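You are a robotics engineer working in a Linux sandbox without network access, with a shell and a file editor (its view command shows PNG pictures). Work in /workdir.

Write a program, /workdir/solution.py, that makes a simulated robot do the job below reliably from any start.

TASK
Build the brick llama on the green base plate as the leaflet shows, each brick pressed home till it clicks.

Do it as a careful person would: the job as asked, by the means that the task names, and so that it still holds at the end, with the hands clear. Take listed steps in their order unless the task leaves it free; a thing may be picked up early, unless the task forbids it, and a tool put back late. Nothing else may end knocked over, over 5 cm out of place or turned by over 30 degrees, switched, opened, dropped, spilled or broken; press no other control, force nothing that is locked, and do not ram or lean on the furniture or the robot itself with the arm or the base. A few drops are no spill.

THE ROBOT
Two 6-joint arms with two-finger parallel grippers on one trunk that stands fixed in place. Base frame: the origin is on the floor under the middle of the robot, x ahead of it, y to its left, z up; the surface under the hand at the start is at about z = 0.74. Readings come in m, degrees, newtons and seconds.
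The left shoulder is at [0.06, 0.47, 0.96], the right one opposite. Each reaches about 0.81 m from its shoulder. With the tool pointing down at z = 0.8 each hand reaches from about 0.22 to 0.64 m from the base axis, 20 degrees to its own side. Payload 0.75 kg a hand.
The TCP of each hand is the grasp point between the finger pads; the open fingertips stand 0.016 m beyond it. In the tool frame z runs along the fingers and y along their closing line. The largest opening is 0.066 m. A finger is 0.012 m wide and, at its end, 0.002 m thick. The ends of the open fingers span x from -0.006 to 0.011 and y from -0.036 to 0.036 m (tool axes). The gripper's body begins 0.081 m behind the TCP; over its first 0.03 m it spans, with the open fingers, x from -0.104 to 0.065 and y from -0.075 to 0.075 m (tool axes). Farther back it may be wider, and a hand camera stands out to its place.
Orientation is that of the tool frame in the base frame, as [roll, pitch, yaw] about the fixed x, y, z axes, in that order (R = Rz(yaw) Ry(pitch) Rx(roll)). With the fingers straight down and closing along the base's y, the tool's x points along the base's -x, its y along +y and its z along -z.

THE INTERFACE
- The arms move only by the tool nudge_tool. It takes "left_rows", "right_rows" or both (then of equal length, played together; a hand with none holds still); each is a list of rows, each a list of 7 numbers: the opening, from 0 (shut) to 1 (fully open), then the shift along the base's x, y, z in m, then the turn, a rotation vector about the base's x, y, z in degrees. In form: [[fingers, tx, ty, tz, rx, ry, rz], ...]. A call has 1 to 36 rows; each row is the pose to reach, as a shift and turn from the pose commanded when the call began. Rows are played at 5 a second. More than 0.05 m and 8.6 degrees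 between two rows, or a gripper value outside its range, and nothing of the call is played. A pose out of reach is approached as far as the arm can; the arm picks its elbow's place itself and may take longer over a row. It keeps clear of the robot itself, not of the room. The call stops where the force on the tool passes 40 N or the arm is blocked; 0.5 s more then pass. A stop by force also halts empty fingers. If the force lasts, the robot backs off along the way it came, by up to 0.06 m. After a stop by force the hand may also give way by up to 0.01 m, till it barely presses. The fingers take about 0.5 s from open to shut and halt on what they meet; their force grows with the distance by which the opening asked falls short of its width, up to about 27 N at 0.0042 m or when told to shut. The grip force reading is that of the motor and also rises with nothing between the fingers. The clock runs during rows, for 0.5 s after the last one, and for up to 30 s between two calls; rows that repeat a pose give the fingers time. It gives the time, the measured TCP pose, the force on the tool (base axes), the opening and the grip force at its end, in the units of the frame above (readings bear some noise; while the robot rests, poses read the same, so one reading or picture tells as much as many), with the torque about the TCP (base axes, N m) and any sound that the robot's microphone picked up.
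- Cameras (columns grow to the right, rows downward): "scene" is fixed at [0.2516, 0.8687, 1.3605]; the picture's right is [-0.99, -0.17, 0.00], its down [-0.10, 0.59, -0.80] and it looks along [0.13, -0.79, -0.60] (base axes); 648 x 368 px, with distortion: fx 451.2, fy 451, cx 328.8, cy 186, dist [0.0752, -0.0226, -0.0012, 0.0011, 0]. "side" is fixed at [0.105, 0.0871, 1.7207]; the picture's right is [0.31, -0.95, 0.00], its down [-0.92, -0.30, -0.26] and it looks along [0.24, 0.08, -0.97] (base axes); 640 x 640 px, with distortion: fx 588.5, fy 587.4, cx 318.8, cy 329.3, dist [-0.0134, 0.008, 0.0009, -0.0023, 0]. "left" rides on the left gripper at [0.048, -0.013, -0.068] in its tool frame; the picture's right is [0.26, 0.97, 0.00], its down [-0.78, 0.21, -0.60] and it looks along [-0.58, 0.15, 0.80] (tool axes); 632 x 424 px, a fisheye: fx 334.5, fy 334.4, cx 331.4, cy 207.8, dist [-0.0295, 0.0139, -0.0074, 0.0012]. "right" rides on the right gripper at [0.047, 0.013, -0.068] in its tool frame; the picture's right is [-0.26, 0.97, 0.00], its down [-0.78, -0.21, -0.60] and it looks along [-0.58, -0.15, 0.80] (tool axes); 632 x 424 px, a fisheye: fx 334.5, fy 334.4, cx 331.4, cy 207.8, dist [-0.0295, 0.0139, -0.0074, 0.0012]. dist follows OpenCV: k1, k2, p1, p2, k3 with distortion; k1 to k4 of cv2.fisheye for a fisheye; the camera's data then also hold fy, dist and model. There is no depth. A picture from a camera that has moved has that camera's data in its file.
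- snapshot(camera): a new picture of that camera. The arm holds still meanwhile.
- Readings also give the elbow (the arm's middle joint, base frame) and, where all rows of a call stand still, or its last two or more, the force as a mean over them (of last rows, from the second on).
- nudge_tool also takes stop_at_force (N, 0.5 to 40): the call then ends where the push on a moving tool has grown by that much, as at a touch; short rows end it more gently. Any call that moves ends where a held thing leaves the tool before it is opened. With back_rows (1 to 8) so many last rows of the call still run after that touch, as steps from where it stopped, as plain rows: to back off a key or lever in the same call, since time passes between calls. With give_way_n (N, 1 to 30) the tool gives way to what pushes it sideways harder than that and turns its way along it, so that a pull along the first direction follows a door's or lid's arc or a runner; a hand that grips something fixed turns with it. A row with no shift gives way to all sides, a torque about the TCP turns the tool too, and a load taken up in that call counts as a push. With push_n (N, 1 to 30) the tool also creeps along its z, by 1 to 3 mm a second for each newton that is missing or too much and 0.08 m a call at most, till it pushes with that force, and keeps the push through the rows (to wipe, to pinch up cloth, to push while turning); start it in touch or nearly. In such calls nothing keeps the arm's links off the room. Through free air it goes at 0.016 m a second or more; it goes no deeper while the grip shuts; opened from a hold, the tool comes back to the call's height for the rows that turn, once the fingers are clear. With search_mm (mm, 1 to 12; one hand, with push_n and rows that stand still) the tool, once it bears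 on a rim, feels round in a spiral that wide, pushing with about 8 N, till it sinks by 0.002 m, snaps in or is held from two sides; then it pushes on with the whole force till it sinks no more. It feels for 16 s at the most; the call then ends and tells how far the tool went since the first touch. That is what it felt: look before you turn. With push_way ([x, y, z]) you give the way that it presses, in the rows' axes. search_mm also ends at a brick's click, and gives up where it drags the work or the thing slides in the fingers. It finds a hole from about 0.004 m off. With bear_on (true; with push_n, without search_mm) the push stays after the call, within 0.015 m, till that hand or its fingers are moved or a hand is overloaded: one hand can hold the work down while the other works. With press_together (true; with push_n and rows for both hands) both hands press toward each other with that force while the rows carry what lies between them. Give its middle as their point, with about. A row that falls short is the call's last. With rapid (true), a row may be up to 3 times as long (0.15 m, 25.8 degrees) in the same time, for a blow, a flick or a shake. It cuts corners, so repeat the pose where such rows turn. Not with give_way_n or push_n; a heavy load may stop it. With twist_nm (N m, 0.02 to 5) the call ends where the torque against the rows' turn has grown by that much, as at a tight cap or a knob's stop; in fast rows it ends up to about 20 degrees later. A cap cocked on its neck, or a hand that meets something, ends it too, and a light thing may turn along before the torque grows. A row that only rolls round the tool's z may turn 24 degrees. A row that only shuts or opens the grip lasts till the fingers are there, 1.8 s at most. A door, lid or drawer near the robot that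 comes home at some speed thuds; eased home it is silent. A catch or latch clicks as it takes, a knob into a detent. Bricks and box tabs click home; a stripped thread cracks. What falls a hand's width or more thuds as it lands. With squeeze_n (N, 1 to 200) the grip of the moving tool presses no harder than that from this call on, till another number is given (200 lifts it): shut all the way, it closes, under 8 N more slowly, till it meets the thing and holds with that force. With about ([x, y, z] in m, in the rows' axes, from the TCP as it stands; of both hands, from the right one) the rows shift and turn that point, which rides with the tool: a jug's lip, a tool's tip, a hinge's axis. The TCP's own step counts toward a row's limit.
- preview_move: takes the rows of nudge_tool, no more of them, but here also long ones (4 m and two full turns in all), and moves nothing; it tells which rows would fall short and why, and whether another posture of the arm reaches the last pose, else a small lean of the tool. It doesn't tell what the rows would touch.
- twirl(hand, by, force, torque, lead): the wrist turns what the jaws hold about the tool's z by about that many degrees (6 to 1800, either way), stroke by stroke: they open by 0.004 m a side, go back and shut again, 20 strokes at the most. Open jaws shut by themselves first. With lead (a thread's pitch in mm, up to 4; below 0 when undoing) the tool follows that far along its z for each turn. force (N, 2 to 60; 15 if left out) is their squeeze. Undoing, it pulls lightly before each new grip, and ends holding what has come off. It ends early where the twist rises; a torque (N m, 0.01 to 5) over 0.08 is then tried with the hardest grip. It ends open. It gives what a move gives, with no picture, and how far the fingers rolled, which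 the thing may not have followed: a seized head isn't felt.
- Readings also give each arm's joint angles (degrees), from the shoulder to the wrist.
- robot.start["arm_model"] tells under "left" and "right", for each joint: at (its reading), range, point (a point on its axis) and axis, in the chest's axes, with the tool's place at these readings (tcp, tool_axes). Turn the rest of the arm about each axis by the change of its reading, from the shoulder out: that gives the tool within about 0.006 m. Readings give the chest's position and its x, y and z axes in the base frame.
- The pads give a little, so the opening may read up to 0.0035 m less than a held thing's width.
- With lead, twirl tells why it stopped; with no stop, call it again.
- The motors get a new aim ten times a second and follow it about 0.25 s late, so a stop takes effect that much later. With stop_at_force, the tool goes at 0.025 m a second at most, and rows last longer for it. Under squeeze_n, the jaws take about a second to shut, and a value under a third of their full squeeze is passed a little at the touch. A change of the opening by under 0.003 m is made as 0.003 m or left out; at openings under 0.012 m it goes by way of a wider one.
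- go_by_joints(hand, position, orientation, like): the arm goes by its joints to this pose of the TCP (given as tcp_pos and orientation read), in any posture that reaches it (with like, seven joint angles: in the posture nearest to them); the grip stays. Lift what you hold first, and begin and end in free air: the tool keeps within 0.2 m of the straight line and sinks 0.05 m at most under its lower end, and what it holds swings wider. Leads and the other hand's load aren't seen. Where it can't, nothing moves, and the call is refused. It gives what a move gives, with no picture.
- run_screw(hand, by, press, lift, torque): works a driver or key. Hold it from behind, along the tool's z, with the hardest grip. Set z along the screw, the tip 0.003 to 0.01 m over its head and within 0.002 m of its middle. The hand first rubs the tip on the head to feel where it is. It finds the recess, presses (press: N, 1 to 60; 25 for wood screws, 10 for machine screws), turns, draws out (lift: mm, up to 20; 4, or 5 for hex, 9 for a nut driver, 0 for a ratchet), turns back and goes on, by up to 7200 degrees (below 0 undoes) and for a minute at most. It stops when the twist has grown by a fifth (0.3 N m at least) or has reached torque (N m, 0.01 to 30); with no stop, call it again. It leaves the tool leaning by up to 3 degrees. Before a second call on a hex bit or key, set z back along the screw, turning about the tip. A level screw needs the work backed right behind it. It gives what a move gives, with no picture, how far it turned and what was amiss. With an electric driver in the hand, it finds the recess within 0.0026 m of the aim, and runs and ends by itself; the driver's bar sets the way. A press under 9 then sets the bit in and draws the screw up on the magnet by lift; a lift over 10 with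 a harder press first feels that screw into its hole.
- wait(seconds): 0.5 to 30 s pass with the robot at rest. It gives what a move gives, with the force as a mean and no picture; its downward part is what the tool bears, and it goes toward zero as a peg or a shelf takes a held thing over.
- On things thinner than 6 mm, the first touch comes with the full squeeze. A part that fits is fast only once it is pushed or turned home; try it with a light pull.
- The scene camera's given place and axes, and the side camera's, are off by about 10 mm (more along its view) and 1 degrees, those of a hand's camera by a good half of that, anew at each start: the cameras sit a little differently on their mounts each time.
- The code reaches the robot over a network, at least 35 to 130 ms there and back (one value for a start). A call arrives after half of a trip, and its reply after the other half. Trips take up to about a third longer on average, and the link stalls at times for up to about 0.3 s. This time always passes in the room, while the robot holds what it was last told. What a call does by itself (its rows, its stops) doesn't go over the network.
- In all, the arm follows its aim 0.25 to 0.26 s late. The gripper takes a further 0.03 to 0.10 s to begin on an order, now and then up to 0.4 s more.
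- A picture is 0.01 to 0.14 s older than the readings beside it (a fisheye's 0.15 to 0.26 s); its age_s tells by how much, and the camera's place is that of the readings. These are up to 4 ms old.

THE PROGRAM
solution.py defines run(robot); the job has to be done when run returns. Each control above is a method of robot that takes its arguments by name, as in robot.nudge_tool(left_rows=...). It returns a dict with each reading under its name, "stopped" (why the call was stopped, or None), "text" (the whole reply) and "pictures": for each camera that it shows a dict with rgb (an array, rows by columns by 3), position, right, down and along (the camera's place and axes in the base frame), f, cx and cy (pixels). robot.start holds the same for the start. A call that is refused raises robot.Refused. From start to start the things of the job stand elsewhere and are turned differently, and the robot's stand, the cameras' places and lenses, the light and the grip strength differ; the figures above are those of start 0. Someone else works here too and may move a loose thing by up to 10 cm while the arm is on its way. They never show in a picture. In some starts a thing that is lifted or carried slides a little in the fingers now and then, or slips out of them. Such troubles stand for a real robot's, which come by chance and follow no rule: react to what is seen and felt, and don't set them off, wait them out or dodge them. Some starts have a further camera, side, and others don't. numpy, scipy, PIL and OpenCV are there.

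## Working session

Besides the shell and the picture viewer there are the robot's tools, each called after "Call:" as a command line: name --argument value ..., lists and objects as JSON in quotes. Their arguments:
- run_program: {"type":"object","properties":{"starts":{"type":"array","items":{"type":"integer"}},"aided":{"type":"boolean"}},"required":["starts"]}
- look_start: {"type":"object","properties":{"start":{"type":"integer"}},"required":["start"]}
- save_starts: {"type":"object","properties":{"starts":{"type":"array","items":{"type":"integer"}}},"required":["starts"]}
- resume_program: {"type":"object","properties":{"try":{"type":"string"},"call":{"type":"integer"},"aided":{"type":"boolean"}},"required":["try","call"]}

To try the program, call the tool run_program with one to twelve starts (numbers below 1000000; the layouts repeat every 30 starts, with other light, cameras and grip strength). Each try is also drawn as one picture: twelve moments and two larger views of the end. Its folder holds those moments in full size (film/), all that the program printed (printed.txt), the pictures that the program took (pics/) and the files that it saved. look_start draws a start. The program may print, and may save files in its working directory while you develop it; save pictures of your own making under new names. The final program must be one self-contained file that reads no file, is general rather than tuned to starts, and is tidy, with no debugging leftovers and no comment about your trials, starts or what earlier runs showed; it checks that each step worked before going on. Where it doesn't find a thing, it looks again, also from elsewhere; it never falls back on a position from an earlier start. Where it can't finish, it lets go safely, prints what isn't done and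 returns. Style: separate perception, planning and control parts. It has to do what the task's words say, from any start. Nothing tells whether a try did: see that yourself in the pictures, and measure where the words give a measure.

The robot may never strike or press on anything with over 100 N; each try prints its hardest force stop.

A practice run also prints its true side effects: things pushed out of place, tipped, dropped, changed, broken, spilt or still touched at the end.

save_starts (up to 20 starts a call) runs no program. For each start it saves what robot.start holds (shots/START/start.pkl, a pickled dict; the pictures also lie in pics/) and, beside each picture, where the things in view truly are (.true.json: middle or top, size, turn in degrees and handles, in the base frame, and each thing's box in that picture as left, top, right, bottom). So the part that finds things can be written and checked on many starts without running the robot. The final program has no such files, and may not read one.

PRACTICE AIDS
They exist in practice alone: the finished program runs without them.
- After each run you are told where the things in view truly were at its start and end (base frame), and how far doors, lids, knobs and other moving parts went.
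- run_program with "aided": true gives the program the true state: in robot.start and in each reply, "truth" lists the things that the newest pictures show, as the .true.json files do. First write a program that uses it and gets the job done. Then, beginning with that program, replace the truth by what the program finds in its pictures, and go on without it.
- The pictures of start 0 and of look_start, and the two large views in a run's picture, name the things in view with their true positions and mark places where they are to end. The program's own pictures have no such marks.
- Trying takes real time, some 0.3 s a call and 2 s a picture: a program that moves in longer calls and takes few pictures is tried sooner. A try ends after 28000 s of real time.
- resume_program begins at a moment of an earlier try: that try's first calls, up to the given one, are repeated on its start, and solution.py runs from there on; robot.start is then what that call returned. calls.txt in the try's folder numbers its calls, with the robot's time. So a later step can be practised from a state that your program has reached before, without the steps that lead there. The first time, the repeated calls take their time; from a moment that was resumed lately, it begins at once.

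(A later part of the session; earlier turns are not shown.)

Call:
run_program --starts '[173,174,175,176,177,178,179,180,181,182,183,184]'

```text
start 173: the program ran to its end; ended at 983 s after 418 calls; force stops 0; side effects: none; picture: runs/061_start173/film.png
truly, at the start (base frame, m): green base plate middle [0.599, -0.075, 0.751], turned 105.0 degrees; brown two-by-two brick middle [0.461, 0.021, 0.758], turned -3.0 degrees; brown two-by-two brick middle [0.301, -0.025, 0.758], turned -17.0 degrees; white two-by-two brick middle [0.559, -0.194, 0.758], turned -92.0 degrees; white two-by-two brick middle [0.316, -0.203, 0.758], turned -121.0 degrees; white two-by-six brick middle [0.558, 0.148, 0.758], turned -108.0 degrees; white two-by-two sloped brick middle [0.348, 0.113, 0.758], turned -30.0 degrees; red two-by-two brick middle [0.599, 0.24, 0.758], turned 95.0 degrees; white two-by-three brick middle [0.444, -0.082, 0.758], turned -9.0 degrees; yellow round brick middle [0.359, -0.064, 0.758], turned -140.0 degrees; pink two-by-two brick middle [0.291, 0.052, 0.758], turned -125.0 degrees; white two-by-two brick middle [0.496, 0.088, 0.758], turned 176.0 degrees; beige two-by-three brick middle [0.454, -0.229, 0.758], turned -112.0 degrees; white two-by-two sloped brick middle [0.359, 0.046, 0.758], turned -56.0 degrees; brown one-by-two brick middle [0.442, 0.15, 0.758], turned 144.0 degrees; folded teal t-shirt middle [0.455, -0.39, 0.771], turned -89.0 degrees
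truly, at the end (base frame, m): green base plate middle [0.412, -0.143, 0.751], turned -15.0 degrees; brown two-by-two brick middle [0.459, -0.156, 0.764], turned 75.0 degrees; brown two-by-two brick middle [0.397, -0.139, 0.764], turned 75.0 degrees; white two-by-two brick middle [0.397, -0.139, 0.783], turned -15.0 degrees; white two-by-two brick middle [0.459, -0.156, 0.783], turned -105.0 degrees; white two-by-six brick middle [0.428, -0.148, 0.803], turned 165.0 degrees; white two-by-two sloped brick middle [0.366, -0.131, 0.899], turned 165.0 degrees; red two-by-two brick middle [0.428, -0.148, 0.822], turned 75.0 degrees; white two-by-three brick middle [0.389, -0.137, 0.822], turned -15.0 degrees; yellow round brick middle [0.428, -0.148, 0.841], turned 165.0 degrees; pink two-by-two brick middle [0.381, -0.135, 0.841], turned -105.0 degrees; white two-by-two brick middle [0.381, -0.135, 0.86], turned 165.0 degrees; beige two-by-three brick middle [0.373, -0.133, 0.879], turned 165.0 degrees; white two-by-two sloped brick middle [0.459, -0.156, 0.822], turned -15.0 degrees; brown one-by-two brick middle [0.389, -0.138, 0.899], turned 75.0 degrees; folded teal t-shirt middle [0.455, -0.39, 0.771], turned -89.0 degrees
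truly, parts that move: linen box right latch turns from 0 (shut) to 120 (open) degrees: 118 at the start, 118 to 118 on the way, 118 at the end
moves 22 pics 103 pops 0 looks 3 real 1925
DONE 14

start 174: the program ran to its end; ended at 811 s after 404 calls; force stops 0; side effects: none; picture: runs/061_start174/film.png
truly, at the start (base frame, m): green base plate middle [0.512, 0.189, 0.751], turned -98.0 degrees; brown two-by-two brick middle [0.615, 0.29, 0.758], turned -116.0 degrees; brown two-by-two brick middle [0.5, -0.062, 0.758], turned -88.0 degrees; white two-by-two brick middle [0.65, 0.224, 0.758], turned -103.0 degrees; white two-by-two brick middle [0.329, -0.039, 0.758], turned 128.0 degrees; white two-by-six brick middle [0.637, 0.371, 0.758], turned -26.0 degrees; white two-by-two sloped brick middle [0.347, 0.12, 0.758], turned 91.0 degrees; red two-by-two brick middle [0.643, 0.164, 0.758], turned -60.0 degrees; white two-by-three brick middle [0.63, -0.005, 0.758], turned 11.0 degrees; yellow round brick middle [0.429, 0.027, 0.758], turned 1.0 degrees; pink two-by-two brick middle [0.624, 0.102, 0.758], turned 58.0 degrees; white two-by-two brick middle [0.428, 0.201, 0.758], turned -4.0 degrees; beige two-by-three brick middle [0.367, 0.238, 0.758], turned -16.0 degrees; white two-by-two sloped brick middle [0.393, 0.315, 0.758], turned 76.0 degrees; brown one-by-two brick middle [0.329, 0.359, 0.758], turned 122.0 degrees; folded teal t-shirt middle [0.505, -0.239, 0.771], turned -89.0 degrees
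truly, at the end (base frame, m): green base plate middle [0.514, 0.188, 0.751], turned -98.0 degrees; brown two-by-two brick middle [0.517, 0.204, 0.764], turned -98.0 degrees; brown two-by-two brick middle [0.508, 0.141, 0.764], turned -8.0 degrees; white two-by-two brick middle [0.518, 0.22, 0.86], turned -98.0 degrees; white two-by-two brick middle [0.516, 0.204, 0.783], turned 172.0 degrees; white two-by-six brick middle [0.512, 0.173, 0.803], turned -98.0 degrees; white two-by-two sloped brick middle [0.52, 0.236, 0.899], turned 82.0 degrees; red two-by-two brick middle [0.512, 0.173, 0.822], turned -8.0 degrees; white two-by-three brick middle [0.517, 0.212, 0.822], turned 82.0 degrees; yellow round brick middle [0.512, 0.173, 0.841], turned 82.0 degrees; pink two-by-two brick middle [0.518, 0.22, 0.841], turned -8.0 degrees; white two-by-two brick middle [0.508, 0.141, 0.783], turned -8.0 degrees; beige two-by-three brick middle [0.519, 0.228, 0.879], turned -98.0 degrees; white two-by-two sloped brick middle [0.507, 0.141, 0.822], turned -98.0 degrees; brown one-by-two brick middle [0.517, 0.212, 0.899], turned 172.0 degrees; tennis ball middle [0.564, 0.525, 0.778], turned 106.0 degrees
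moves 18 pics 109 pops 0 looks 2 real 1809
DONE 14

start 175: the program ran to its end; ended at 853 s after 366 calls; force stops 0; side effects: none; picture: runs/061_start175/film.png
truly, at the start (base frame, m): green base plate middle [0.439, 0.016, 0.751], turned -174.0 degrees; brown two-by-two brick middle [0.588, -0.049, 0.758], turned -143.0 degrees; brown two-by-two brick middle [0.463, -0.155, 0.758], turned 12.0 degrees; white two-by-two brick middle [0.428, 0.134, 0.758], turned 86.0 degrees; white two-by-two brick middle [0.353, -0.062, 0.758], turned 178.0 degrees; white two-by-six brick middle [0.475, 0.216, 0.758], turned 46.0 degrees; white two-by-two sloped brick middle [0.32, 0.317, 0.755], turned 101.0 degrees; red two-by-two brick middle [0.61, 0.213, 0.758], turned -140.0 degrees; white two-by-three brick middle [0.594, -0.159, 0.758], turned 33.0 degrees; yellow round brick middle [0.304, 0.082, 0.758], turned -22.0 degrees; pink two-by-two brick middle [0.301, 0.149, 0.758], turned 117.0 degrees; white two-by-two brick middle [0.443, 0.303, 0.758], turned 12.0 degrees; beige two-by-three brick middle [0.318, -0.146, 0.758], turned -159.0 degrees; white two-by-two sloped brick middle [0.522, 0.112, 0.758], turned -160.0 degrees; brown one-by-two brick middle [0.327, 0.22, 0.758], turned 141.0 degrees; tennis ball middle [0.461, 0.422, 0.778], turned 112.0 degrees
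truly, at the end (base frame, m): green base plate middle [0.383, 0.042, 0.751], turned -165.0 degrees; brown two-by-two brick middle [0.429, 0.055, 0.764], turned -165.0 degrees; brown two-by-two brick middle [0.367, 0.038, 0.764], turned 105.0 degrees; white two-by-two brick middle [0.367, 0.038, 0.783], turned 15.0 degrees; white two-by-two brick middle [0.352, 0.034, 0.86], turned 105.0 degrees; white two-by-six brick middle [0.398, 0.046, 0.803], turned 15.0 degrees; white two-by-two sloped brick middle [0.429, 0.055, 0.822], turned 16.0 degrees; red two-by-two brick middle [0.398, 0.046, 0.822], turned -165.0 degrees; white two-by-three brick middle [0.359, 0.036, 0.822], turned 15.0 degrees; yellow round brick middle [0.398, 0.046, 0.841], turned -75.0 degrees; pink two-by-two brick middle [0.352, 0.034, 0.841], turned 105.0 degrees; white two-by-two brick middle [0.429, 0.055, 0.783], turned -75.0 degrees; beige two-by-three brick middle [0.344, 0.031, 0.879], turned -165.0 degrees; white two-by-two sloped brick middle [0.336, 0.029, 0.899], turned -164.0 degrees; brown one-by-two brick middle [0.359, 0.036, 0.899], turned 105.0 degrees; tennis ball middle [0.461, 0.422, 0.778], turned 112.0 degrees
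moves 17 pics 96 pops 0 looks 4 real 1781
Mishap: the white 2x6 is not in the fingers.
DONE 14

start 176: the program ran to its end; ended at 969 s after 423 calls; force stops 0; side effects: none; picture: runs/061_start176/film.png
truly, at the start (base frame, m): green base plate middle [0.421, 0.057, 0.751], turned 57.0 degrees; brown two-by-two brick middle [0.288, 0.123, 0.758], turned -107.0 degrees; brown two-by-two brick middle [0.3, -0.189, 0.756], turned 95.0 degrees; white two-by-two brick middle [0.438, -0.144, 0.758], turned -178.0 degrees; white two-by-two brick middle [0.538, -0.094, 0.758], turned 68.0 degrees; white two-by-six brick middle [0.583, 0.238, 0.758], turned 70.0 degrees; white two-by-two sloped brick middle [0.298, 0.305, 0.758], turned -7.0 degrees; red two-by-two brick middle [0.391, 0.322, 0.757], turned 13.0 degrees; white two-by-three brick middle [0.541, 0.08, 0.758], turned 49.0 degrees; yellow round brick middle [0.287, -0.041, 0.758], turned 64.0 degrees; pink two-by-two brick middle [0.533, 0.005, 0.758], turned -27.0 degrees; white two-by-two brick middle [0.378, 0.2, 0.758], turned -42.0 degrees; beige two-by-three brick middle [0.527, -0.145, 0.758], turned 177.0 degrees; white two-by-two sloped brick middle [0.442, 0.192, 0.758], turned -123.0 degrees; brown one-by-two brick middle [0.521, 0.174, 0.758], turned 71.0 degrees; tennis ball middle [0.435, 0.403, 0.778], turned 86.0 degrees
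truly, at the end (base frame, m): green base plate middle [0.421, 0.053, 0.751], turned 57.0 degrees; brown two-by-two brick middle [0.43, 0.067, 0.764], turned -33.0 degrees; brown two-by-two brick middle [0.395, 0.013, 0.764], turned 147.0 degrees; white two-by-two brick middle [0.43, 0.067, 0.783], turned -123.0 degrees; white two-by-two brick middle [0.439, 0.08, 0.86], turned 57.0 degrees; white two-by-six brick middle [0.413, 0.04, 0.803], turned 57.0 degrees; white two-by-two sloped brick middle [0.396, 0.013, 0.822], turned -123.0 degrees; red two-by-two brick middle [0.413, 0.04, 0.822], turned -123.0 degrees; white two-by-three brick middle [0.434, 0.074, 0.822], turned -123.0 degrees; yellow round brick middle [0.413, 0.04, 0.841], turned 57.0 degrees; pink two-by-two brick middle [0.439, 0.08, 0.841], turned -33.0 degrees; white two-by-two brick middle [0.395, 0.013, 0.783], turned -33.0 degrees; beige two-by-three brick middle [0.443, 0.087, 0.879], turned 57.0 degrees; white two-by-two sloped brick middle [0.448, 0.094, 0.899], turned 58.0 degrees; brown one-by-two brick middle [0.435, 0.074, 0.899], turned -33.0 degrees; tennis ball middle [0.435, 0.403, 0.778], turned 86.0 degrees
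moves 23 pics 111 pops 0 looks 3 real 1988
DONE 14

start 177: the program ran to its end; ended at 931 s after 412 calls; force stops 0; side effects: none; picture: runs/061_start177/film.png
truly, at the start (base frame, m): green base plate middle [0.473, 0.105, 0.751], turned 16.0 degrees; brown two-by-two brick middle [0.627, -0.037, 0.758], turned -121.0 degrees; brown two-by-two brick middle [0.519, -0.005, 0.758], turned -169.0 degrees; white two-by-two brick middle [0.603, -0.137, 0.758], turned 175.0 degrees; white two-by-two brick middle [0.434, -0.18, 0.758], turned 43.0 degrees; white two-by-six brick middle [0.554, 0.242, 0.758], turned 88.0 degrees; white two-by-two sloped brick middle [0.599, 0.119, 0.758], turned -136.0 degrees; red two-by-two brick middle [0.605, 0.27, 0.758], turned -180.0 degrees; white two-by-three brick middle [0.618, 0.031, 0.758], turned -18.0 degrees; yellow round brick middle [0.34, -0.196, 0.758], turned 161.0 degrees; pink two-by-two brick middle [0.653, 0.2, 0.758], turned 20.0 degrees; white two-by-two brick middle [0.418, 0.205, 0.758], turned -136.0 degrees; beige two-by-three brick middle [0.374, -0.004, 0.758], turned 114.0 degrees; white two-by-two sloped brick middle [0.423, 0.308, 0.756], turned -81.0 degrees; brown one-by-two brick middle [0.347, 0.064, 0.758], turned 113.0 degrees; tennis ball middle [0.567, 0.374, 0.778], turned 83.0 degrees
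truly, at the end (base frame, m): green base plate middle [0.472, 0.099, 0.751], turned 17.0 degrees; brown two-by-two brick middle [0.456, 0.095, 0.764], turned -163.0 degrees; brown two-by-two brick middle [0.517, 0.113, 0.764], turned -163.0 degrees; white two-by-two brick middle [0.44, 0.091, 0.86], turned 107.0 degrees; white two-by-two brick middle [0.456, 0.095, 0.783], turned -163.0 degrees; white two-by-six brick middle [0.487, 0.104, 0.803], turned -163.0 degrees; white two-by-two sloped brick middle [0.424, 0.086, 0.898], turned -163.0 degrees; red two-by-two brick middle [0.487, 0.104, 0.822], turned 107.0 degrees; white two-by-three brick middle [0.448, 0.093, 0.822], turned 17.0 degrees; yellow round brick middle [0.487, 0.104, 0.841], turned 17.0 degrees; pink two-by-two brick middle [0.44, 0.091, 0.841], turned 17.0 degrees; white two-by-two brick middle [0.517, 0.113, 0.783], turned -163.0 degrees; beige two-by-three brick middle [0.432, 0.088, 0.879], turned 17.0 degrees; white two-by-two sloped brick middle [0.517, 0.113, 0.822], turned 17.0 degrees; brown one-by-two brick middle [0.447, 0.093, 0.899], turned -73.0 degrees; folded teal t-shirt middle [0.505, -0.34, 0.771], turned -89.0 degrees
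truly, parts that move: linen box right latch turns from 0 (shut) to 120 (open) degrees: 118 at the start, 118 to 118 on the way, 118 at the end
moves 23 pics 99 pops 2 looks 2 real 1874
DONE 14

start 178: the program ran to its end; ended at 760 s after 372 calls; force stops 0; side effects: none; picture: runs/061_start178/film.png
truly, at the start (base frame, m): green base plate middle [0.546, 0.197, 0.751], turned 173.0 degrees; brown two-by-two brick middle [0.421, -0.009, 0.758], turned -39.0 degrees; brown two-by-two brick middle [0.351, 0.098, 0.758], turned 154.0 degrees; white two-by-two brick middle [0.294, 0.014, 0.758], turned -175.0 degrees; white two-by-two brick middle [0.446, 0.307, 0.758], turned 24.0 degrees; white two-by-six brick middle [0.334, 0.306, 0.758], turned -80.0 degrees; white two-by-two sloped brick middle [0.52, 0.308, 0.758], turned -28.0 degrees; red two-by-two brick middle [0.577, 0.294, 0.758], turned -21.0 degrees; white two-by-three brick middle [0.496, -0.031, 0.758], turned 92.0 degrees; yellow round brick middle [0.575, -0.031, 0.758], turned -101.0 degrees; pink two-by-two brick middle [0.512, 0.092, 0.758], turned 179.0 degrees; white two-by-two brick middle [0.296, 0.16, 0.758], turned -67.0 degrees; beige two-by-three brick middle [0.424, 0.101, 0.758], turned -85.0 degrees; white two-by-two sloped brick middle [0.398, 0.25, 0.758], turned 22.0 degrees; brown one-by-two brick middle [0.579, 0.357, 0.758], turned -110.0 degrees; tennis ball middle [0.505, 0.508, 0.778], turned 125.0 degrees
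truly, at the end (base frame, m): green base plate middle [0.552, 0.196, 0.751], turned 174.0 degrees; brown two-by-two brick middle [0.6, 0.19, 0.764], turned -6.0 degrees; brown two-by-two brick middle [0.536, 0.197, 0.764], turned 174.0 degrees; white two-by-two brick middle [0.52, 0.199, 0.86], turned -96.0 degrees; white two-by-two brick middle [0.536, 0.197, 0.783], turned 84.0 degrees; white two-by-six brick middle [0.568, 0.194, 0.803], turned -6.0 degrees; white two-by-two sloped brick middle [0.504, 0.2, 0.899], turned 174.0 degrees; red two-by-two brick middle [0.568, 0.194, 0.822], turned -6.0 degrees; white two-by-three brick middle [0.528, 0.198, 0.822], turned -6.0 degrees; yellow round brick middle [0.568, 0.194, 0.841], turned -96.0 degrees; pink two-by-two brick middle [0.52, 0.199, 0.841], turned 174.0 degrees; white two-by-two brick middle [0.6, 0.19, 0.783], turned -6.0 degrees; beige two-by-three brick middle [0.512, 0.199, 0.879], turned -6.0 degrees; white two-by-two sloped brick middle [0.599, 0.19, 0.822], turned -6.0 degrees; brown one-by-two brick middle [0.528, 0.197, 0.899], turned -96.0 degrees; tennis ball middle [0.505, 0.508, 0.778], turned 125.0 degrees
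moves 17 pics 102 pops 0 looks 2 real 1734
DONE 14

start 179: the program ran to its end; ended at 972 s after 480 calls; force stops 0; side effects: none; picture: runs/061_start179/film.png
truly, at the start (base frame, m): green base plate middle [0.473, 0.127, 0.751], turned 71.0 degrees; brown two-by-two brick middle [0.561, -0.131, 0.758], turned -87.0 degrees; brown two-by-two brick middle [0.275, 0.039, 0.758], turned 148.0 degrees; white two-by-two brick middle [0.585, 0.306, 0.758], turned 58.0 degrees; white two-by-two brick middle [0.587, -0.025, 0.758], turned 58.0 degrees; white two-by-six brick middle [0.335, 0.348, 0.758], turned -167.0 degrees; white two-by-two sloped brick middle [0.578, 0.1, 0.758], turned -108.0 degrees; red two-by-two brick middle [0.321, 0.185, 0.758], turned 49.0 degrees; white two-by-three brick middle [0.496, -0.128, 0.758], turned 151.0 degrees; yellow round brick middle [0.281, -0.087, 0.758], turned 18.0 degrees; pink two-by-two brick middle [0.377, 0.028, 0.758], turned -46.0 degrees; white two-by-two brick middle [0.367, 0.127, 0.758], turned 1.0 degrees; beige two-by-three brick middle [0.448, -0.069, 0.758], turned -175.0 degrees; white two-by-two sloped brick middle [0.582, 0.215, 0.758], turned -128.0 degrees; brown one-by-two brick middle [0.297, 0.242, 0.758], turned -45.0 degrees; folded teal t-shirt middle [0.455, -0.29, 0.771], turned -89.0 degrees
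truly, at the end (base frame, m): green base plate middle [0.474, 0.125, 0.751], turned 72.0 degrees; brown two-by-two brick middle [0.459, 0.079, 0.764], turned 72.0 degrees; brown two-by-two brick middle [0.479, 0.14, 0.764], turned 162.0 degrees; white two-by-two brick middle [0.479, 0.14, 0.783], turned 72.0 degrees; white two-by-two brick middle [0.483, 0.156, 0.86], turned 72.0 degrees; white two-by-six brick middle [0.469, 0.11, 0.803], turned 72.0 degrees; white two-by-two sloped brick middle [0.488, 0.171, 0.898], turned 73.0 degrees; red two-by-two brick middle [0.469, 0.11, 0.822], turned 72.0 degrees; white two-by-three brick middle [0.481, 0.148, 0.822], turned -108.0 degrees; yellow round brick middle [0.469, 0.11, 0.841], turned 73.0 degrees; pink two-by-two brick middle [0.483, 0.156, 0.841], turned -18.0 degrees; white two-by-two brick middle [0.459, 0.079, 0.783], turned 72.0 degrees; beige two-by-three brick middle [0.485, 0.163, 0.879], turned -108.0 degrees; white two-by-two sloped brick middle [0.459, 0.079, 0.822], turned -108.0 degrees; brown one-by-two brick middle [0.48, 0.148, 0.899], turned -18.0 degrees; tennis ball middle [0.499, 0.456, 0.778], turned 76.0 degrees
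moves 20 pics 138 pops 0 looks 2 real 2076
DONE 14

start 180: the program ran to its end; ended at 779 s after 355 calls; force stops 0; side effects: none; picture: runs/061_start180/film.png
truly, at the start (base frame, m): green base plate middle [0.509, 0.143, 0.751], turned 171.0 degrees; brown two-by-two brick middle [0.399, 0.068, 0.758], turned -172.0 degrees; brown two-by-two brick middle [0.36, 0.121, 0.758], turned 7.0 degrees; white two-by-two brick middle [0.282, -0.053, 0.758], turned 20.0 degrees; white two-by-two brick middle [0.461, -0.059, 0.758], turned -169.0 degrees; white two-by-six brick middle [0.484, 0.274, 0.758], turned 88.0 degrees; white two-by-two sloped brick middle [0.341, 0.238, 0.758], turned -89.0 degrees; red two-by-two brick middle [0.568, 0.225, 0.758], turned -22.0 degrees; white two-by-three brick middle [0.566, -0.081, 0.758], turned 69.0 degrees; yellow round brick middle [0.287, 0.06, 0.758], turned -114.0 degrees; pink two-by-two brick middle [0.331, 0.294, 0.758], turned 152.0 degrees; white two-by-two brick middle [0.431, 0.407, 0.756], turned 171.0 degrees; beige two-by-three brick middle [0.567, 0.008, 0.758], turned 119.0 degrees; white two-by-two sloped brick middle [0.272, 0.419, 0.752], turned 176.0 degrees; brown one-by-two brick middle [0.413, 0.325, 0.758], turned -163.0 degrees; folded teal t-shirt middle [0.455, -0.24, 0.771], turned -89.0 degrees
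truly, at the end (base frame, m): green base plate middle [0.506, 0.14, 0.751], turned 172.0 degrees; brown two-by-two brick middle [0.554, 0.134, 0.764], turned -98.0 degrees; brown two-by-two brick middle [0.49, 0.142, 0.764], turned 82.0 degrees; white two-by-two brick middle [0.49, 0.142, 0.783], turned 82.0 degrees; white two-by-two brick middle [0.474, 0.144, 0.86], turned -98.0 degrees; white two-by-six brick middle [0.522, 0.138, 0.803], turned 172.0 degrees; white two-by-two sloped brick middle [0.458, 0.146, 0.898], turned 172.0 degrees; red two-by-two brick middle [0.522, 0.138, 0.822], turned -8.0 degrees; white two-by-three brick middle [0.482, 0.143, 0.822], turned 172.0 degrees; yellow round brick middle [0.522, 0.138, 0.841], turned -98.0 degrees; pink two-by-two brick middle [0.474, 0.144, 0.841], turned 172.0 degrees; white two-by-two brick middle [0.554, 0.133, 0.783], turned 82.0 degrees; beige two-by-three brick middle [0.466, 0.145, 0.879], turned 172.0 degrees; white two-by-two sloped brick middle [0.554, 0.133, 0.822], turned -8.0 degrees; brown one-by-two brick middle [0.482, 0.143, 0.899], turned 82.0 degrees; tennis ball middle [0.441, 0.524, 0.778], turned 102.0 degrees
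moves 17 pics 91 pops 0 looks 2 real 1733
DONE 14

start 181: the program ran to its end; ended at 837 s after 377 calls; force stops 0; side effects: none; picture: runs/061_start181/film.png
truly, at the start (base frame, m): green base plate middle [0.501, 0.058, 0.751], turned 96.0 degrees; brown two-by-two brick middle [0.592, 0.072, 0.758], turned -23.0 degrees; brown two-by-two brick middle [0.407, 0.058, 0.758], turned 99.0 degrees; white two-by-two brick middle [0.559, 0.182, 0.758], turned 169.0 degrees; white two-by-two brick middle [0.315, 0.004, 0.758], turned -41.0 degrees; white two-by-six brick middle [0.533, 0.295, 0.758], turned 89.0 degrees; white two-by-two sloped brick middle [0.329, 0.066, 0.758], turned -53.0 degrees; red two-by-two brick middle [0.509, 0.178, 0.758], turned -10.0 degrees; white two-by-three brick middle [0.477, -0.081, 0.758], turned 52.0 degrees; yellow round brick middle [0.556, -0.116, 0.758], turned 177.0 degrees; pink two-by-two brick middle [0.612, 0.268, 0.758], turned 155.0 degrees; white two-by-two brick middle [0.435, 0.179, 0.758], turned -33.0 degrees; beige two-by-three brick middle [0.351, 0.147, 0.758], turned -177.0 degrees; white two-by-two sloped brick middle [0.324, 0.316, 0.758], turned 31.0 degrees; brown one-by-two brick middle [0.3, 0.262, 0.758], turned 174.0 degrees; tennis ball middle [0.431, 0.45, 0.778], turned 103.0 degrees
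truly, at the end (base frame, m): green base plate middle [0.42, 0.255, 0.751], turned 1.0 degrees; brown two-by-two brick middle [0.372, 0.254, 0.764], turned -89.0 degrees; brown two-by-two brick middle [0.436, 0.256, 0.764], turned 1.0 degrees; white two-by-two brick middle [0.452, 0.256, 0.86], turned -179.0 degrees; white two-by-two brick middle [0.436, 0.256, 0.783], turned 1.0 degrees; white two-by-six brick middle [0.404, 0.255, 0.803], turned -179.0 degrees; white two-by-two sloped brick middle [0.372, 0.254, 0.822], turned -179.0 degrees; red two-by-two brick middle [0.404, 0.255, 0.822], turned 1.0 degrees; white two-by-three brick middle [0.444, 0.256, 0.822], turned -179.0 degrees; yellow round brick middle [0.404, 0.255, 0.841], turned -89.0 degrees; pink two-by-two brick middle [0.452, 0.256, 0.841], turned -179.0 degrees; white two-by-two brick middle [0.372, 0.254, 0.783], turned 1.0 degrees; beige two-by-three brick middle [0.46, 0.256, 0.879], turned -179.0 degrees; white two-by-two sloped brick middle [0.468, 0.256, 0.899], turned 1.0 degrees; brown one-by-two brick middle [0.444, 0.255, 0.899], turned 91.0 degrees; tennis ball middle [0.431, 0.45, 0.778], turned 103.0 degrees
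moves 20 pics 92 pops 1 looks 4 real 1781
Mishap: the white slope is not in the fingers.
DONE 14

start 182: the program ran to its end; ended at 985 s after 408 calls; force stops 0; side effects: none; picture: runs/061_start182/film.png
truly, at the start (base frame, m): green base plate middle [0.513, -0.009, 0.751], turned -122.0 degrees; brown two-by-two brick middle [0.302, -0.001, 0.758], turned 100.0 degrees; brown two-by-two brick middle [0.322, -0.076, 0.758], turned -147.0 degrees; white two-by-two brick middle [0.353, 0.022, 0.758], turned 7.0 degrees; white two-by-two brick middle [0.386, -0.117, 0.758], turned 88.0 degrees; white two-by-six brick middle [0.478, 0.224, 0.758], turned 163.0 degrees; white two-by-two sloped brick middle [0.48, 0.118, 0.758], turned 160.0 degrees; red two-by-two brick middle [0.292, 0.126, 0.758], turned -71.0 degrees; white two-by-three brick middle [0.482, -0.155, 0.758], turned 16.0 degrees; yellow round brick middle [0.409, 0.088, 0.758], turned 8.0 degrees; pink two-by-two brick middle [0.349, 0.232, 0.758], turned 94.0 degrees; white two-by-two brick middle [0.587, 0.116, 0.758], turned 133.0 degrees; beige two-by-three brick middle [0.383, -0.056, 0.758], turned -74.0 degrees; white two-by-two sloped brick middle [0.407, 0.04, 0.758], turned -174.0 degrees; brown one-by-two brick middle [0.284, 0.269, 0.752], turned 156.0 degrees; tennis ball middle [0.462, 0.37, 0.778], turned 98.0 degrees
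truly, at the end (base frame, m): green base plate middle [0.361, 0.13, 0.751], turned 31.0 degrees; brown two-by-two brick middle [0.319, 0.106, 0.764], turned 121.0 degrees; brown two-by-two brick middle [0.374, 0.138, 0.764], turned 31.0 degrees; white two-by-two brick middle [0.319, 0.106, 0.783], turned 31.0 degrees; white two-by-two brick middle [0.388, 0.147, 0.86], turned -149.0 degrees; white two-by-six brick middle [0.347, 0.122, 0.803], turned -149.0 degrees; white two-by-two sloped brick middle [0.319, 0.106, 0.822], turned -149.0 degrees; red two-by-two brick middle [0.347, 0.122, 0.822], turned -59.0 degrees; white two-by-three brick middle [0.381, 0.143, 0.822], turned -149.0 degrees; yellow round brick middle [0.347, 0.123, 0.841], turned -149.0 degrees; pink two-by-two brick middle [0.388, 0.147, 0.841], turned 31.0 degrees; white two-by-two brick middle [0.374, 0.139, 0.783], turned 121.0 degrees; beige two-by-three brick middle [0.395, 0.151, 0.879], turned 31.0 degrees; white two-by-two sloped brick middle [0.402, 0.155, 0.899], turned 31.0 degrees; brown one-by-two brick middle [0.381, 0.143, 0.899], turned 121.0 degrees; tennis ball middle [0.462, 0.37, 0.778], turned 98.0 degrees
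moves 22 pics 106 pops 1 looks 12 real 2027
DONE 14

start 183: the program ran to its end; ended at 799 s after 369 calls; force stops 0; side effects: none; picture: runs/061_start183/film.png
truly, at the start (base frame, m): green base plate middle [0.43, 0.066, 0.751], turned -90.0 degrees; brown two-by-two brick middle [0.503, -0.022, 0.758], turned 73.0 degrees; brown two-by-two brick middle [0.327, -0.047, 0.758], turned -40.0 degrees; white two-by-two brick middle [0.284, 0.032, 0.758], turned 177.0 degrees; white two-by-two brick middle [0.421, -0.167, 0.758], turned 12.0 degrees; white two-by-six brick middle [0.457, 0.226, 0.758], turned 174.0 degrees; white two-by-two sloped brick middle [0.588, 0.109, 0.758], turned 106.0 degrees; red two-by-two brick middle [0.53, 0.133, 0.758], turned 164.0 degrees; white two-by-three brick middle [0.565, 0.21, 0.758], turned -97.0 degrees; yellow round brick middle [0.271, -0.018, 0.758], turned -163.0 degrees; pink two-by-two brick middle [0.575, 0.273, 0.758], turned 29.0 degrees; white two-by-two brick middle [0.556, 0.022, 0.758], turned -79.0 degrees; beige two-by-three brick middle [0.489, -0.125, 0.758], turned -133.0 degrees; white two-by-two sloped brick middle [0.277, 0.099, 0.758], turned -110.0 degrees; brown one-by-two brick middle [0.326, 0.192, 0.758], turned 65.0 degrees; folded teal t-shirt middle [0.455, -0.34, 0.771], turned -89.0 degrees
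truly, at the end (base frame, m): green base plate middle [0.431, 0.066, 0.751], turned -90.0 degrees; brown two-by-two brick middle [0.431, 0.018, 0.764], turned 90.0 degrees; brown two-by-two brick middle [0.431, 0.082, 0.764], turned -90.0 degrees; white two-by-two brick middle [0.431, 0.082, 0.783], turned -180.0 degrees; white two-by-two brick middle [0.431, 0.018, 0.783], turned -90.0 degrees; white two-by-six brick middle [0.431, 0.05, 0.803], turned 90.0 degrees; white two-by-two sloped brick middle [0.431, 0.115, 0.899], turned 90.0 degrees; red two-by-two brick middle [0.431, 0.051, 0.822], turned 90.0 degrees; white two-by-three brick middle [0.431, 0.091, 0.822], turned -90.0 degrees; yellow round brick middle [0.431, 0.051, 0.841], turned -180.0 degrees; pink two-by-two brick middle [0.431, 0.099, 0.841], turned 90.0 degrees; white two-by-two brick middle [0.431, 0.099, 0.86], turned 0.0 degrees; beige two-by-three brick middle [0.431, 0.107, 0.879], turned -90.0 degrees; white two-by-two sloped brick middle [0.431, 0.019, 0.822], turned -90.0 degrees; brown one-by-two brick middle [0.431, 0.091, 0.899], turned -180.0 degrees; folded teal t-shirt middle [0.455, -0.34, 0.771], turned -89.0 degrees
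moves 17 pics 98 pops 0 looks 2 real 1827
DONE 14

start 184: the program ran to its end; ended at 911 s after 408 calls; force stops 0; side effects: none; picture: runs/061_start184/film.png
truly, at the start (base frame, m): green base plate middle [0.456, 0.016, 0.751], turned -91.0 degrees; brown two-by-two brick middle [0.579, -0.197, 0.758], turned -87.0 degrees; brown two-by-two brick middle [0.454, -0.175, 0.758], turned -145.0 degrees; white two-by-two brick middle [0.552, -0.028, 0.758], turned -48.0 degrees; white two-by-two brick middle [0.363, -0.092, 0.758], turned 1.0 degrees; white two-by-six brick middle [0.555, 0.171, 0.758], turned -112.0 degrees; white two-by-two sloped brick middle [0.328, 0.088, 0.758], turned 6.0 degrees; red two-by-two brick middle [0.376, 0.257, 0.758], turned 158.0 degrees; white two-by-three brick middle [0.527, -0.115, 0.758], turned 17.0 degrees; yellow round brick middle [0.289, -0.164, 0.758], turned -104.0 degrees; pink two-by-two brick middle [0.283, -0.083, 0.758], turned 99.0 degrees; white two-by-two brick middle [0.325, 0.01, 0.758], turned -179.0 degrees; beige two-by-three brick middle [0.431, -0.108, 0.758], turned -177.0 degrees; white two-by-two sloped brick middle [0.356, -0.041, 0.758], turned 105.0 degrees; brown one-by-two brick middle [0.397, 0.19, 0.758], turned 38.0 degrees; blue play board middle [0.568, 0.018, 0.743], turned -90.0 degrees
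truly, at the end (base frame, m): green base plate middle [0.431, 0.081, 0.751], turned -120.0 degrees; brown two-by-two brick middle [0.407, 0.039, 0.764], turned -30.0 degrees; brown two-by-two brick middle [0.439, 0.094, 0.764], turned 60.0 degrees; white two-by-two brick middle [0.447, 0.109, 0.86], turned -30.0 degrees; white two-by-two brick middle [0.407, 0.039, 0.783], turned -30.0 degrees; white two-by-six brick middle [0.423, 0.067, 0.803], turned -120.0 degrees; white two-by-two sloped brick middle [0.407, 0.039, 0.822], turned -120.0 degrees; red two-by-two brick middle [0.423, 0.067, 0.822], turned 150.0 degrees; white two-by-three brick middle [0.443, 0.102, 0.822], turned 60.0 degrees; yellow round brick middle [0.423, 0.067, 0.841], turned -120.0 degrees; pink two-by-two brick middle [0.447, 0.109, 0.841], turned 150.0 degrees; white two-by-two brick middle [0.439, 0.095, 0.783], turned -120.0 degrees; beige two-by-three brick middle [0.451, 0.116, 0.879], turned 60.0 degrees; white two-by-two sloped brick middle [0.455, 0.123, 0.899], turned 60.0 degrees; brown one-by-two brick middle [0.443, 0.102, 0.899], turned 150.0 degrees; folded teal t-shirt middle [0.455, -0.39, 0.771], turned -89.0 degrees
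truly, parts that move: linen box right latch turns from 0 (shut) to 120 (open) degrees: 118 at the start, 118 to 118 on the way, 118 at the end
moves 20 pics 102 pops 0 looks 3 real 1877
DONE 14
```

```bash
cd /workdir && python3 dev/stat.py 061
```

```text
061_start173 F24 0:2/3 10:2/3 12:3/1 13:2/4 ---- leaflet 0.680 missing [] n 1
061_start174 F23 6:10/7 ---- leaflet 0.716 missing [] n 1
     stage held #2 q0.73 moved 13.1 -0.4 -0.1 0.2 0.2 -0.5
061_start175 F22 4:-1/0 6:4/5 8:3/1 ---- leaflet 0.676 missing [] n 1
     4 Mishap: the white 2x6 is not in the fingers.
     4 sweep c144 missing ['white 2x6'] True
061_start176 F28 0:-1/0 6:3/3 10:5/5 12:3/3 ---- leaflet 0.664 missing [] n 1
     stage sweep c149 missing ['red 2x2'] True
061_start177 F25 6:3/3 12:1/4 ---- leaflet 0.712 missing [] n 1
     stage held #5 q0.64 moved 9.2 0.5 1.0 0.9 -0.6 -0.6
     12 t862 relax ['heard: pop']
     12 held #91 q0.75 moved 0.0 -4.9 -3.6 1.7 0.2 0.0
     12 t869 relax ['heard: pop']
061_start178 F29 1:5/2 4:1/3 7:3/1 9:3/1 11:4/3 13:1/3 ---- leaflet 0.652 missing [] n 1
061_start179 F25 0:4/2 3:3/1 5:11/3 6:15/8 7:3/2 10:3/2 ---- leaflet 0.672 missing [] n 1
061_start180 F30 2:1/3 7:1/3 ---- leaflet 0.660 missing [] n 1
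061_start181 F22 6:-1/0 6:2/3 7:1/3 ---- leaflet 0.704 missing [] n 1
     6 Mishap: the white slope is not in the fingers.
     6 sweep c173 missing ['white slope'] True
     7 t585 grip ['heard: pop']
061_start182 F28 11:1/4 ---- leaflet 0.660 missing ['red 
     None sweep c32 missing ['red 2x2'] True
     P t432 land ['heard: pop']
061_start183 F26 6:9/6 ---- leaflet 0.652 missing [] n 1
061_start184 F30 9:1/12 ---- leaflet 0.664 missing [] n 1
```

```bash
cd /workdir && sec(){ awk -v p="$2" '/^c[0-9]/{on=($0~p)} on' runs/$1/notes.txt | cut -c1-130; echo; }; sec 061_start184 "step 9 "; sec 061_start182 "PLATE"; sec 061_start177 "step 1[23] "; sec 061_start179 "step 6 "
```

```text
c251 t597 r1429 left pink 2x2 step 9 lean 8 skew 0 [282. -84.] -> [445. 110.] head -30
  #60 -1.1 -0.2 9.9 -0.3 -0.3 0.1 q61 pl 
  #61 0.0 0.1 3.9 0.1 -0.4 0.0 q61 pl 
    press 18 [-2.1  3.3 13. ] gap 0.0304
  #62 0.0 -0.0 0.4 -0.0 -0.4 -0.2 q62 pl 
    press 23 [ 1.   0.9 21.7] gap 0.0304
  #63 0.0 -0.1 0.4 -0.4 -0.4 -0.3 q62 pl 
    press 28 [ 1.   1.8 24.2] gap 0.0304
  #64 0.1 -0.1 0.2 -0.7 -0.2 -0.2 q62 pl 
    press 33 [-1.2  5.2 29.8] gap 0.0304
  #65 0.1 -0.1 0.1 -0.4 -0.2 -0.2 q61 pl 
    press 18 [ 0.7  2.  16.5] gap 0.0304
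  #66 0.1 -0.1 0.2 -0.7 -0.1 -0.1 q61 pl 
    press 23 [-2.4  3.4 22.8] gap 0.0304
  #67 0.1 -0.1 0.1 -0.6 -0.0 -0.1 q62 pl 
    press 28 [ 0.2  2.3 27.9] gap 0.0304
  #68 0.1 -0.1 0.1 -0.6 -0.1 -0.1 q61 pl 
    press 33 [-1.3  3.8 29.4] gap 0.0304
  #69 0.1 -0.1 0.1 -0.5 -0.1 -0.1 q61 pl 
    press 18 [ 0.6  2.7 16.3] gap 0.0304
  #70 0.0 -0.1 0.1 -0.5 0.1 -0.1 q62 pl 
    press 23 [ 0.6  0.8 22.5] gap 0.0304
  #71 0.0 -0.1 0.1 -0.5 0.2 -0.1 q62 pl 
    press 28 [-0.1  2.2 25. ] gap 0.0304
  #72 0.0 -0.1 0.1 -0.5 0.2 -0.2 q61 pl 
    press 33 [-1.6  4.4 29.3] gap 0.0304
  #73 0.0 -0.2 0.0 -0.5 0.2 -0.2 q60 pl 

c94 t351 r1121 left PLATE step 0 lean -24 skew 0 [500. -23.] -> [369. 138.] head -60
  look #19 [355. 130.] missing [] True
c107 t392 r1177 left PLATE step 0 lean -24 skew 0 [500. -23.] -> [369. 138.] head -60
  look #22 [355. 130.] missing [] True
    held #24 q0.47 moved -0.3 -0.9 -1.7 -5.9 -0.3 0.0
    t432 land ['heard: pop']
    press 18 [-5.8  7.9 17.6] gap 0.0303
  #25 -0.6 -0.3 1.7 0.3 -0.9 -0.2 q56 pl 1.0 -0.4 1.3 -0.4 0.8 0.3
    press 23 [-2.   2.4 20.9] gap 0.0303
  #26 -0.2 -0.4 1.2 0.2 -0.9 -0.1 q55 pl 
    t439 press ['heard: click']
    press 28 [-2.2  2.5 24.8] gap 0.0303
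  #27 0.1 -0.4 0.7 -0.1 -0.5 -0.2 q53 pl 

c358 t828 r1722 left brown 1x2 step 12 lean 0 skew 0 [346.  68.] -> [453. 104.] head 17
  #87 -0.3 -0.8 6.9 0.1 0.3 -0.0 q66 pl 
  #88 0.0 0.8 4.4 -0.1 -0.0 0.1 q67 pl 
    press 13 [-1.5  2.   7.4] gap 0.0305
  #89 -0.2 0.2 -0.4 -0.3 0.7 0.3 q71 pl 
    t861 press ['heard: click']
    press 18 [-0.5  1.6 14.7] gap 0.0305
  #90 -0.1 0.2 -0.5 -0.3 0.3 0.3 q72 pl 
    t862 relax ['heard: pop']
    t868 press ['heard: click']
    press 13 [ 3.1 -2.6 13.7] gap 0.0305
    held #91 q0.75 moved 0.0 -4.9 -3.6 1.7 0.2 0.0
  #91 0.0 0.1 -0.4 1.4 0.0 -0.1 q75 pl 3.9 -0.2 0.1 -0.3 -0.0 0.4
    t869 relax ['heard: pop']
    t874 press ['heard: click']
    press 13 [ 0.9 -0.3 13.3] gap 0.0305
    held #92 q0.76 moved 0.0 -3.9 -4.0 -1.3 -0.1 0.1
  #92 -0.0 0.1 -0.7 0.0 -0.2 0.2 q76 pl 1.4 1.8 0.2 0.1 0.3 -0.0
c389 t880 r1806 left white slope step 13 lean 0 skew 0 [350. 166.] -> [424.  92.] head 17
  #95 3.0 -0.1 9.3 -0.2 0.7 0.1 q66 pl 0.4 -0.1 -1.2 -0.1 -0.1 -0.0
  #96 0.1 0.2 3.9 -0.1 0.0 0.3 q68 pl 
    t912 press ['heard: click']
    press 18 [-5.6  3.3 12. ] gap 0.0305
  #97 0.2 0.1 0.4 0.1 -0.7 0.1 q71 pl 
  look #98 [470. 105.] missing [] True
  look #99 [470. 105.] missing [] True
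DONE 14

c220 t482 r1369 left white slope step 6 lean 0 skew 0 [425. 255.] -> [462.  80.] head -108
  #61 0.6 -0.8 6.6 -0.8 -0.0 -0.3 q59 pl 
  #62 0.5 1.4 4.7 0.2 -0.2 0.1 q51 pl 
  #63 0.1 -0.6 5.1 -0.0 -0.2 0.1 q58 pl 
    press 18 [-5.9  4.5 15.4] gap 0.0304
  #64 0.1 -0.6 4.8 -0.2 -0.2 -0.1 q58 pl 
  #65 0.7 1.0 4.7 0.5 -0.4 -0.0 q51 pl 
  #66 -0.1 -0.4 5.1 -0.2 0.1 0.2 q56 pl 
    press 18 [-1.6  0.6 16.3] gap 0.0304
  #67 0.1 -0.5 5.0 -0.4 -0.0 0.0 q57 pl 
  #68 0.1 1.2 4.8 0.3 -0.1 0.2 q52 pl 
  #69 0.2 1.3 4.7 0.4 -0.1 0.3 q52 pl 
    press 18 [-1.4  1.5 16. ] gap 0.0304
  #70 0.2 1.4 4.6 0.5 -0.2 0.3 q52 pl 
  #73 1.1 0.0 10.5 -0.6 0.2 0.3 q51 pl 
  #74 0.6 2.4 4.8 0.6 -0.6 -0.2 q54 pl 
  #75 0.6 0.4 5.0 0.2 -0.1 -0.1 q53 pl 
    press 18 [-6.   6.3 16.3] gap 0.0304
  #76 0.9 0.7 4.4 0.3 -0.0 0.1 q51 pl 
  #77 0.0 1.1 5.6 0.2 -0.2 0.0 q51 pl 
  #78 0.4 -0.4 5.0 -0.2 -0.0 -0.3 q56 pl 
    press 18 [-4.   3.6 16. ] gap 0.0304
  #79 0.5 -0.2 4.7 -0.5 0.6 -0.3 q57 pl 
  #80 0.7 0.4 4.5 1.0 -0.3 0.2 q56 pl 
    press 18 [-6.5  5.1 15.5] gap 0.0304
  #81 0.7 0.4 4.4 0.9 -0.3 0.3 q57 pl 
  #82 0.6 0.4 4.6 0.8 -0.2 0.2 q56 pl 
    press 18 [-5.4  4.7 16.2] gap 0.0304
  #83 0.5 0.3 4.6 0.7 -0.1 0.2 q56 pl 
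  #86 1.3 -0.1 9.1 -0.6 0.3 -0.3 q53 pl 
  #87 -0.1 0.2 3.1 0.7 -0.2 -0.1 q54 pl 
    t586 press ['heard: click']
    press 18 [-1.9  1.7 13.1] gap 0.0304
  #88 -1.1 -0.6 1.3 -0.2 0.1 -0.0 q55 pl 
```

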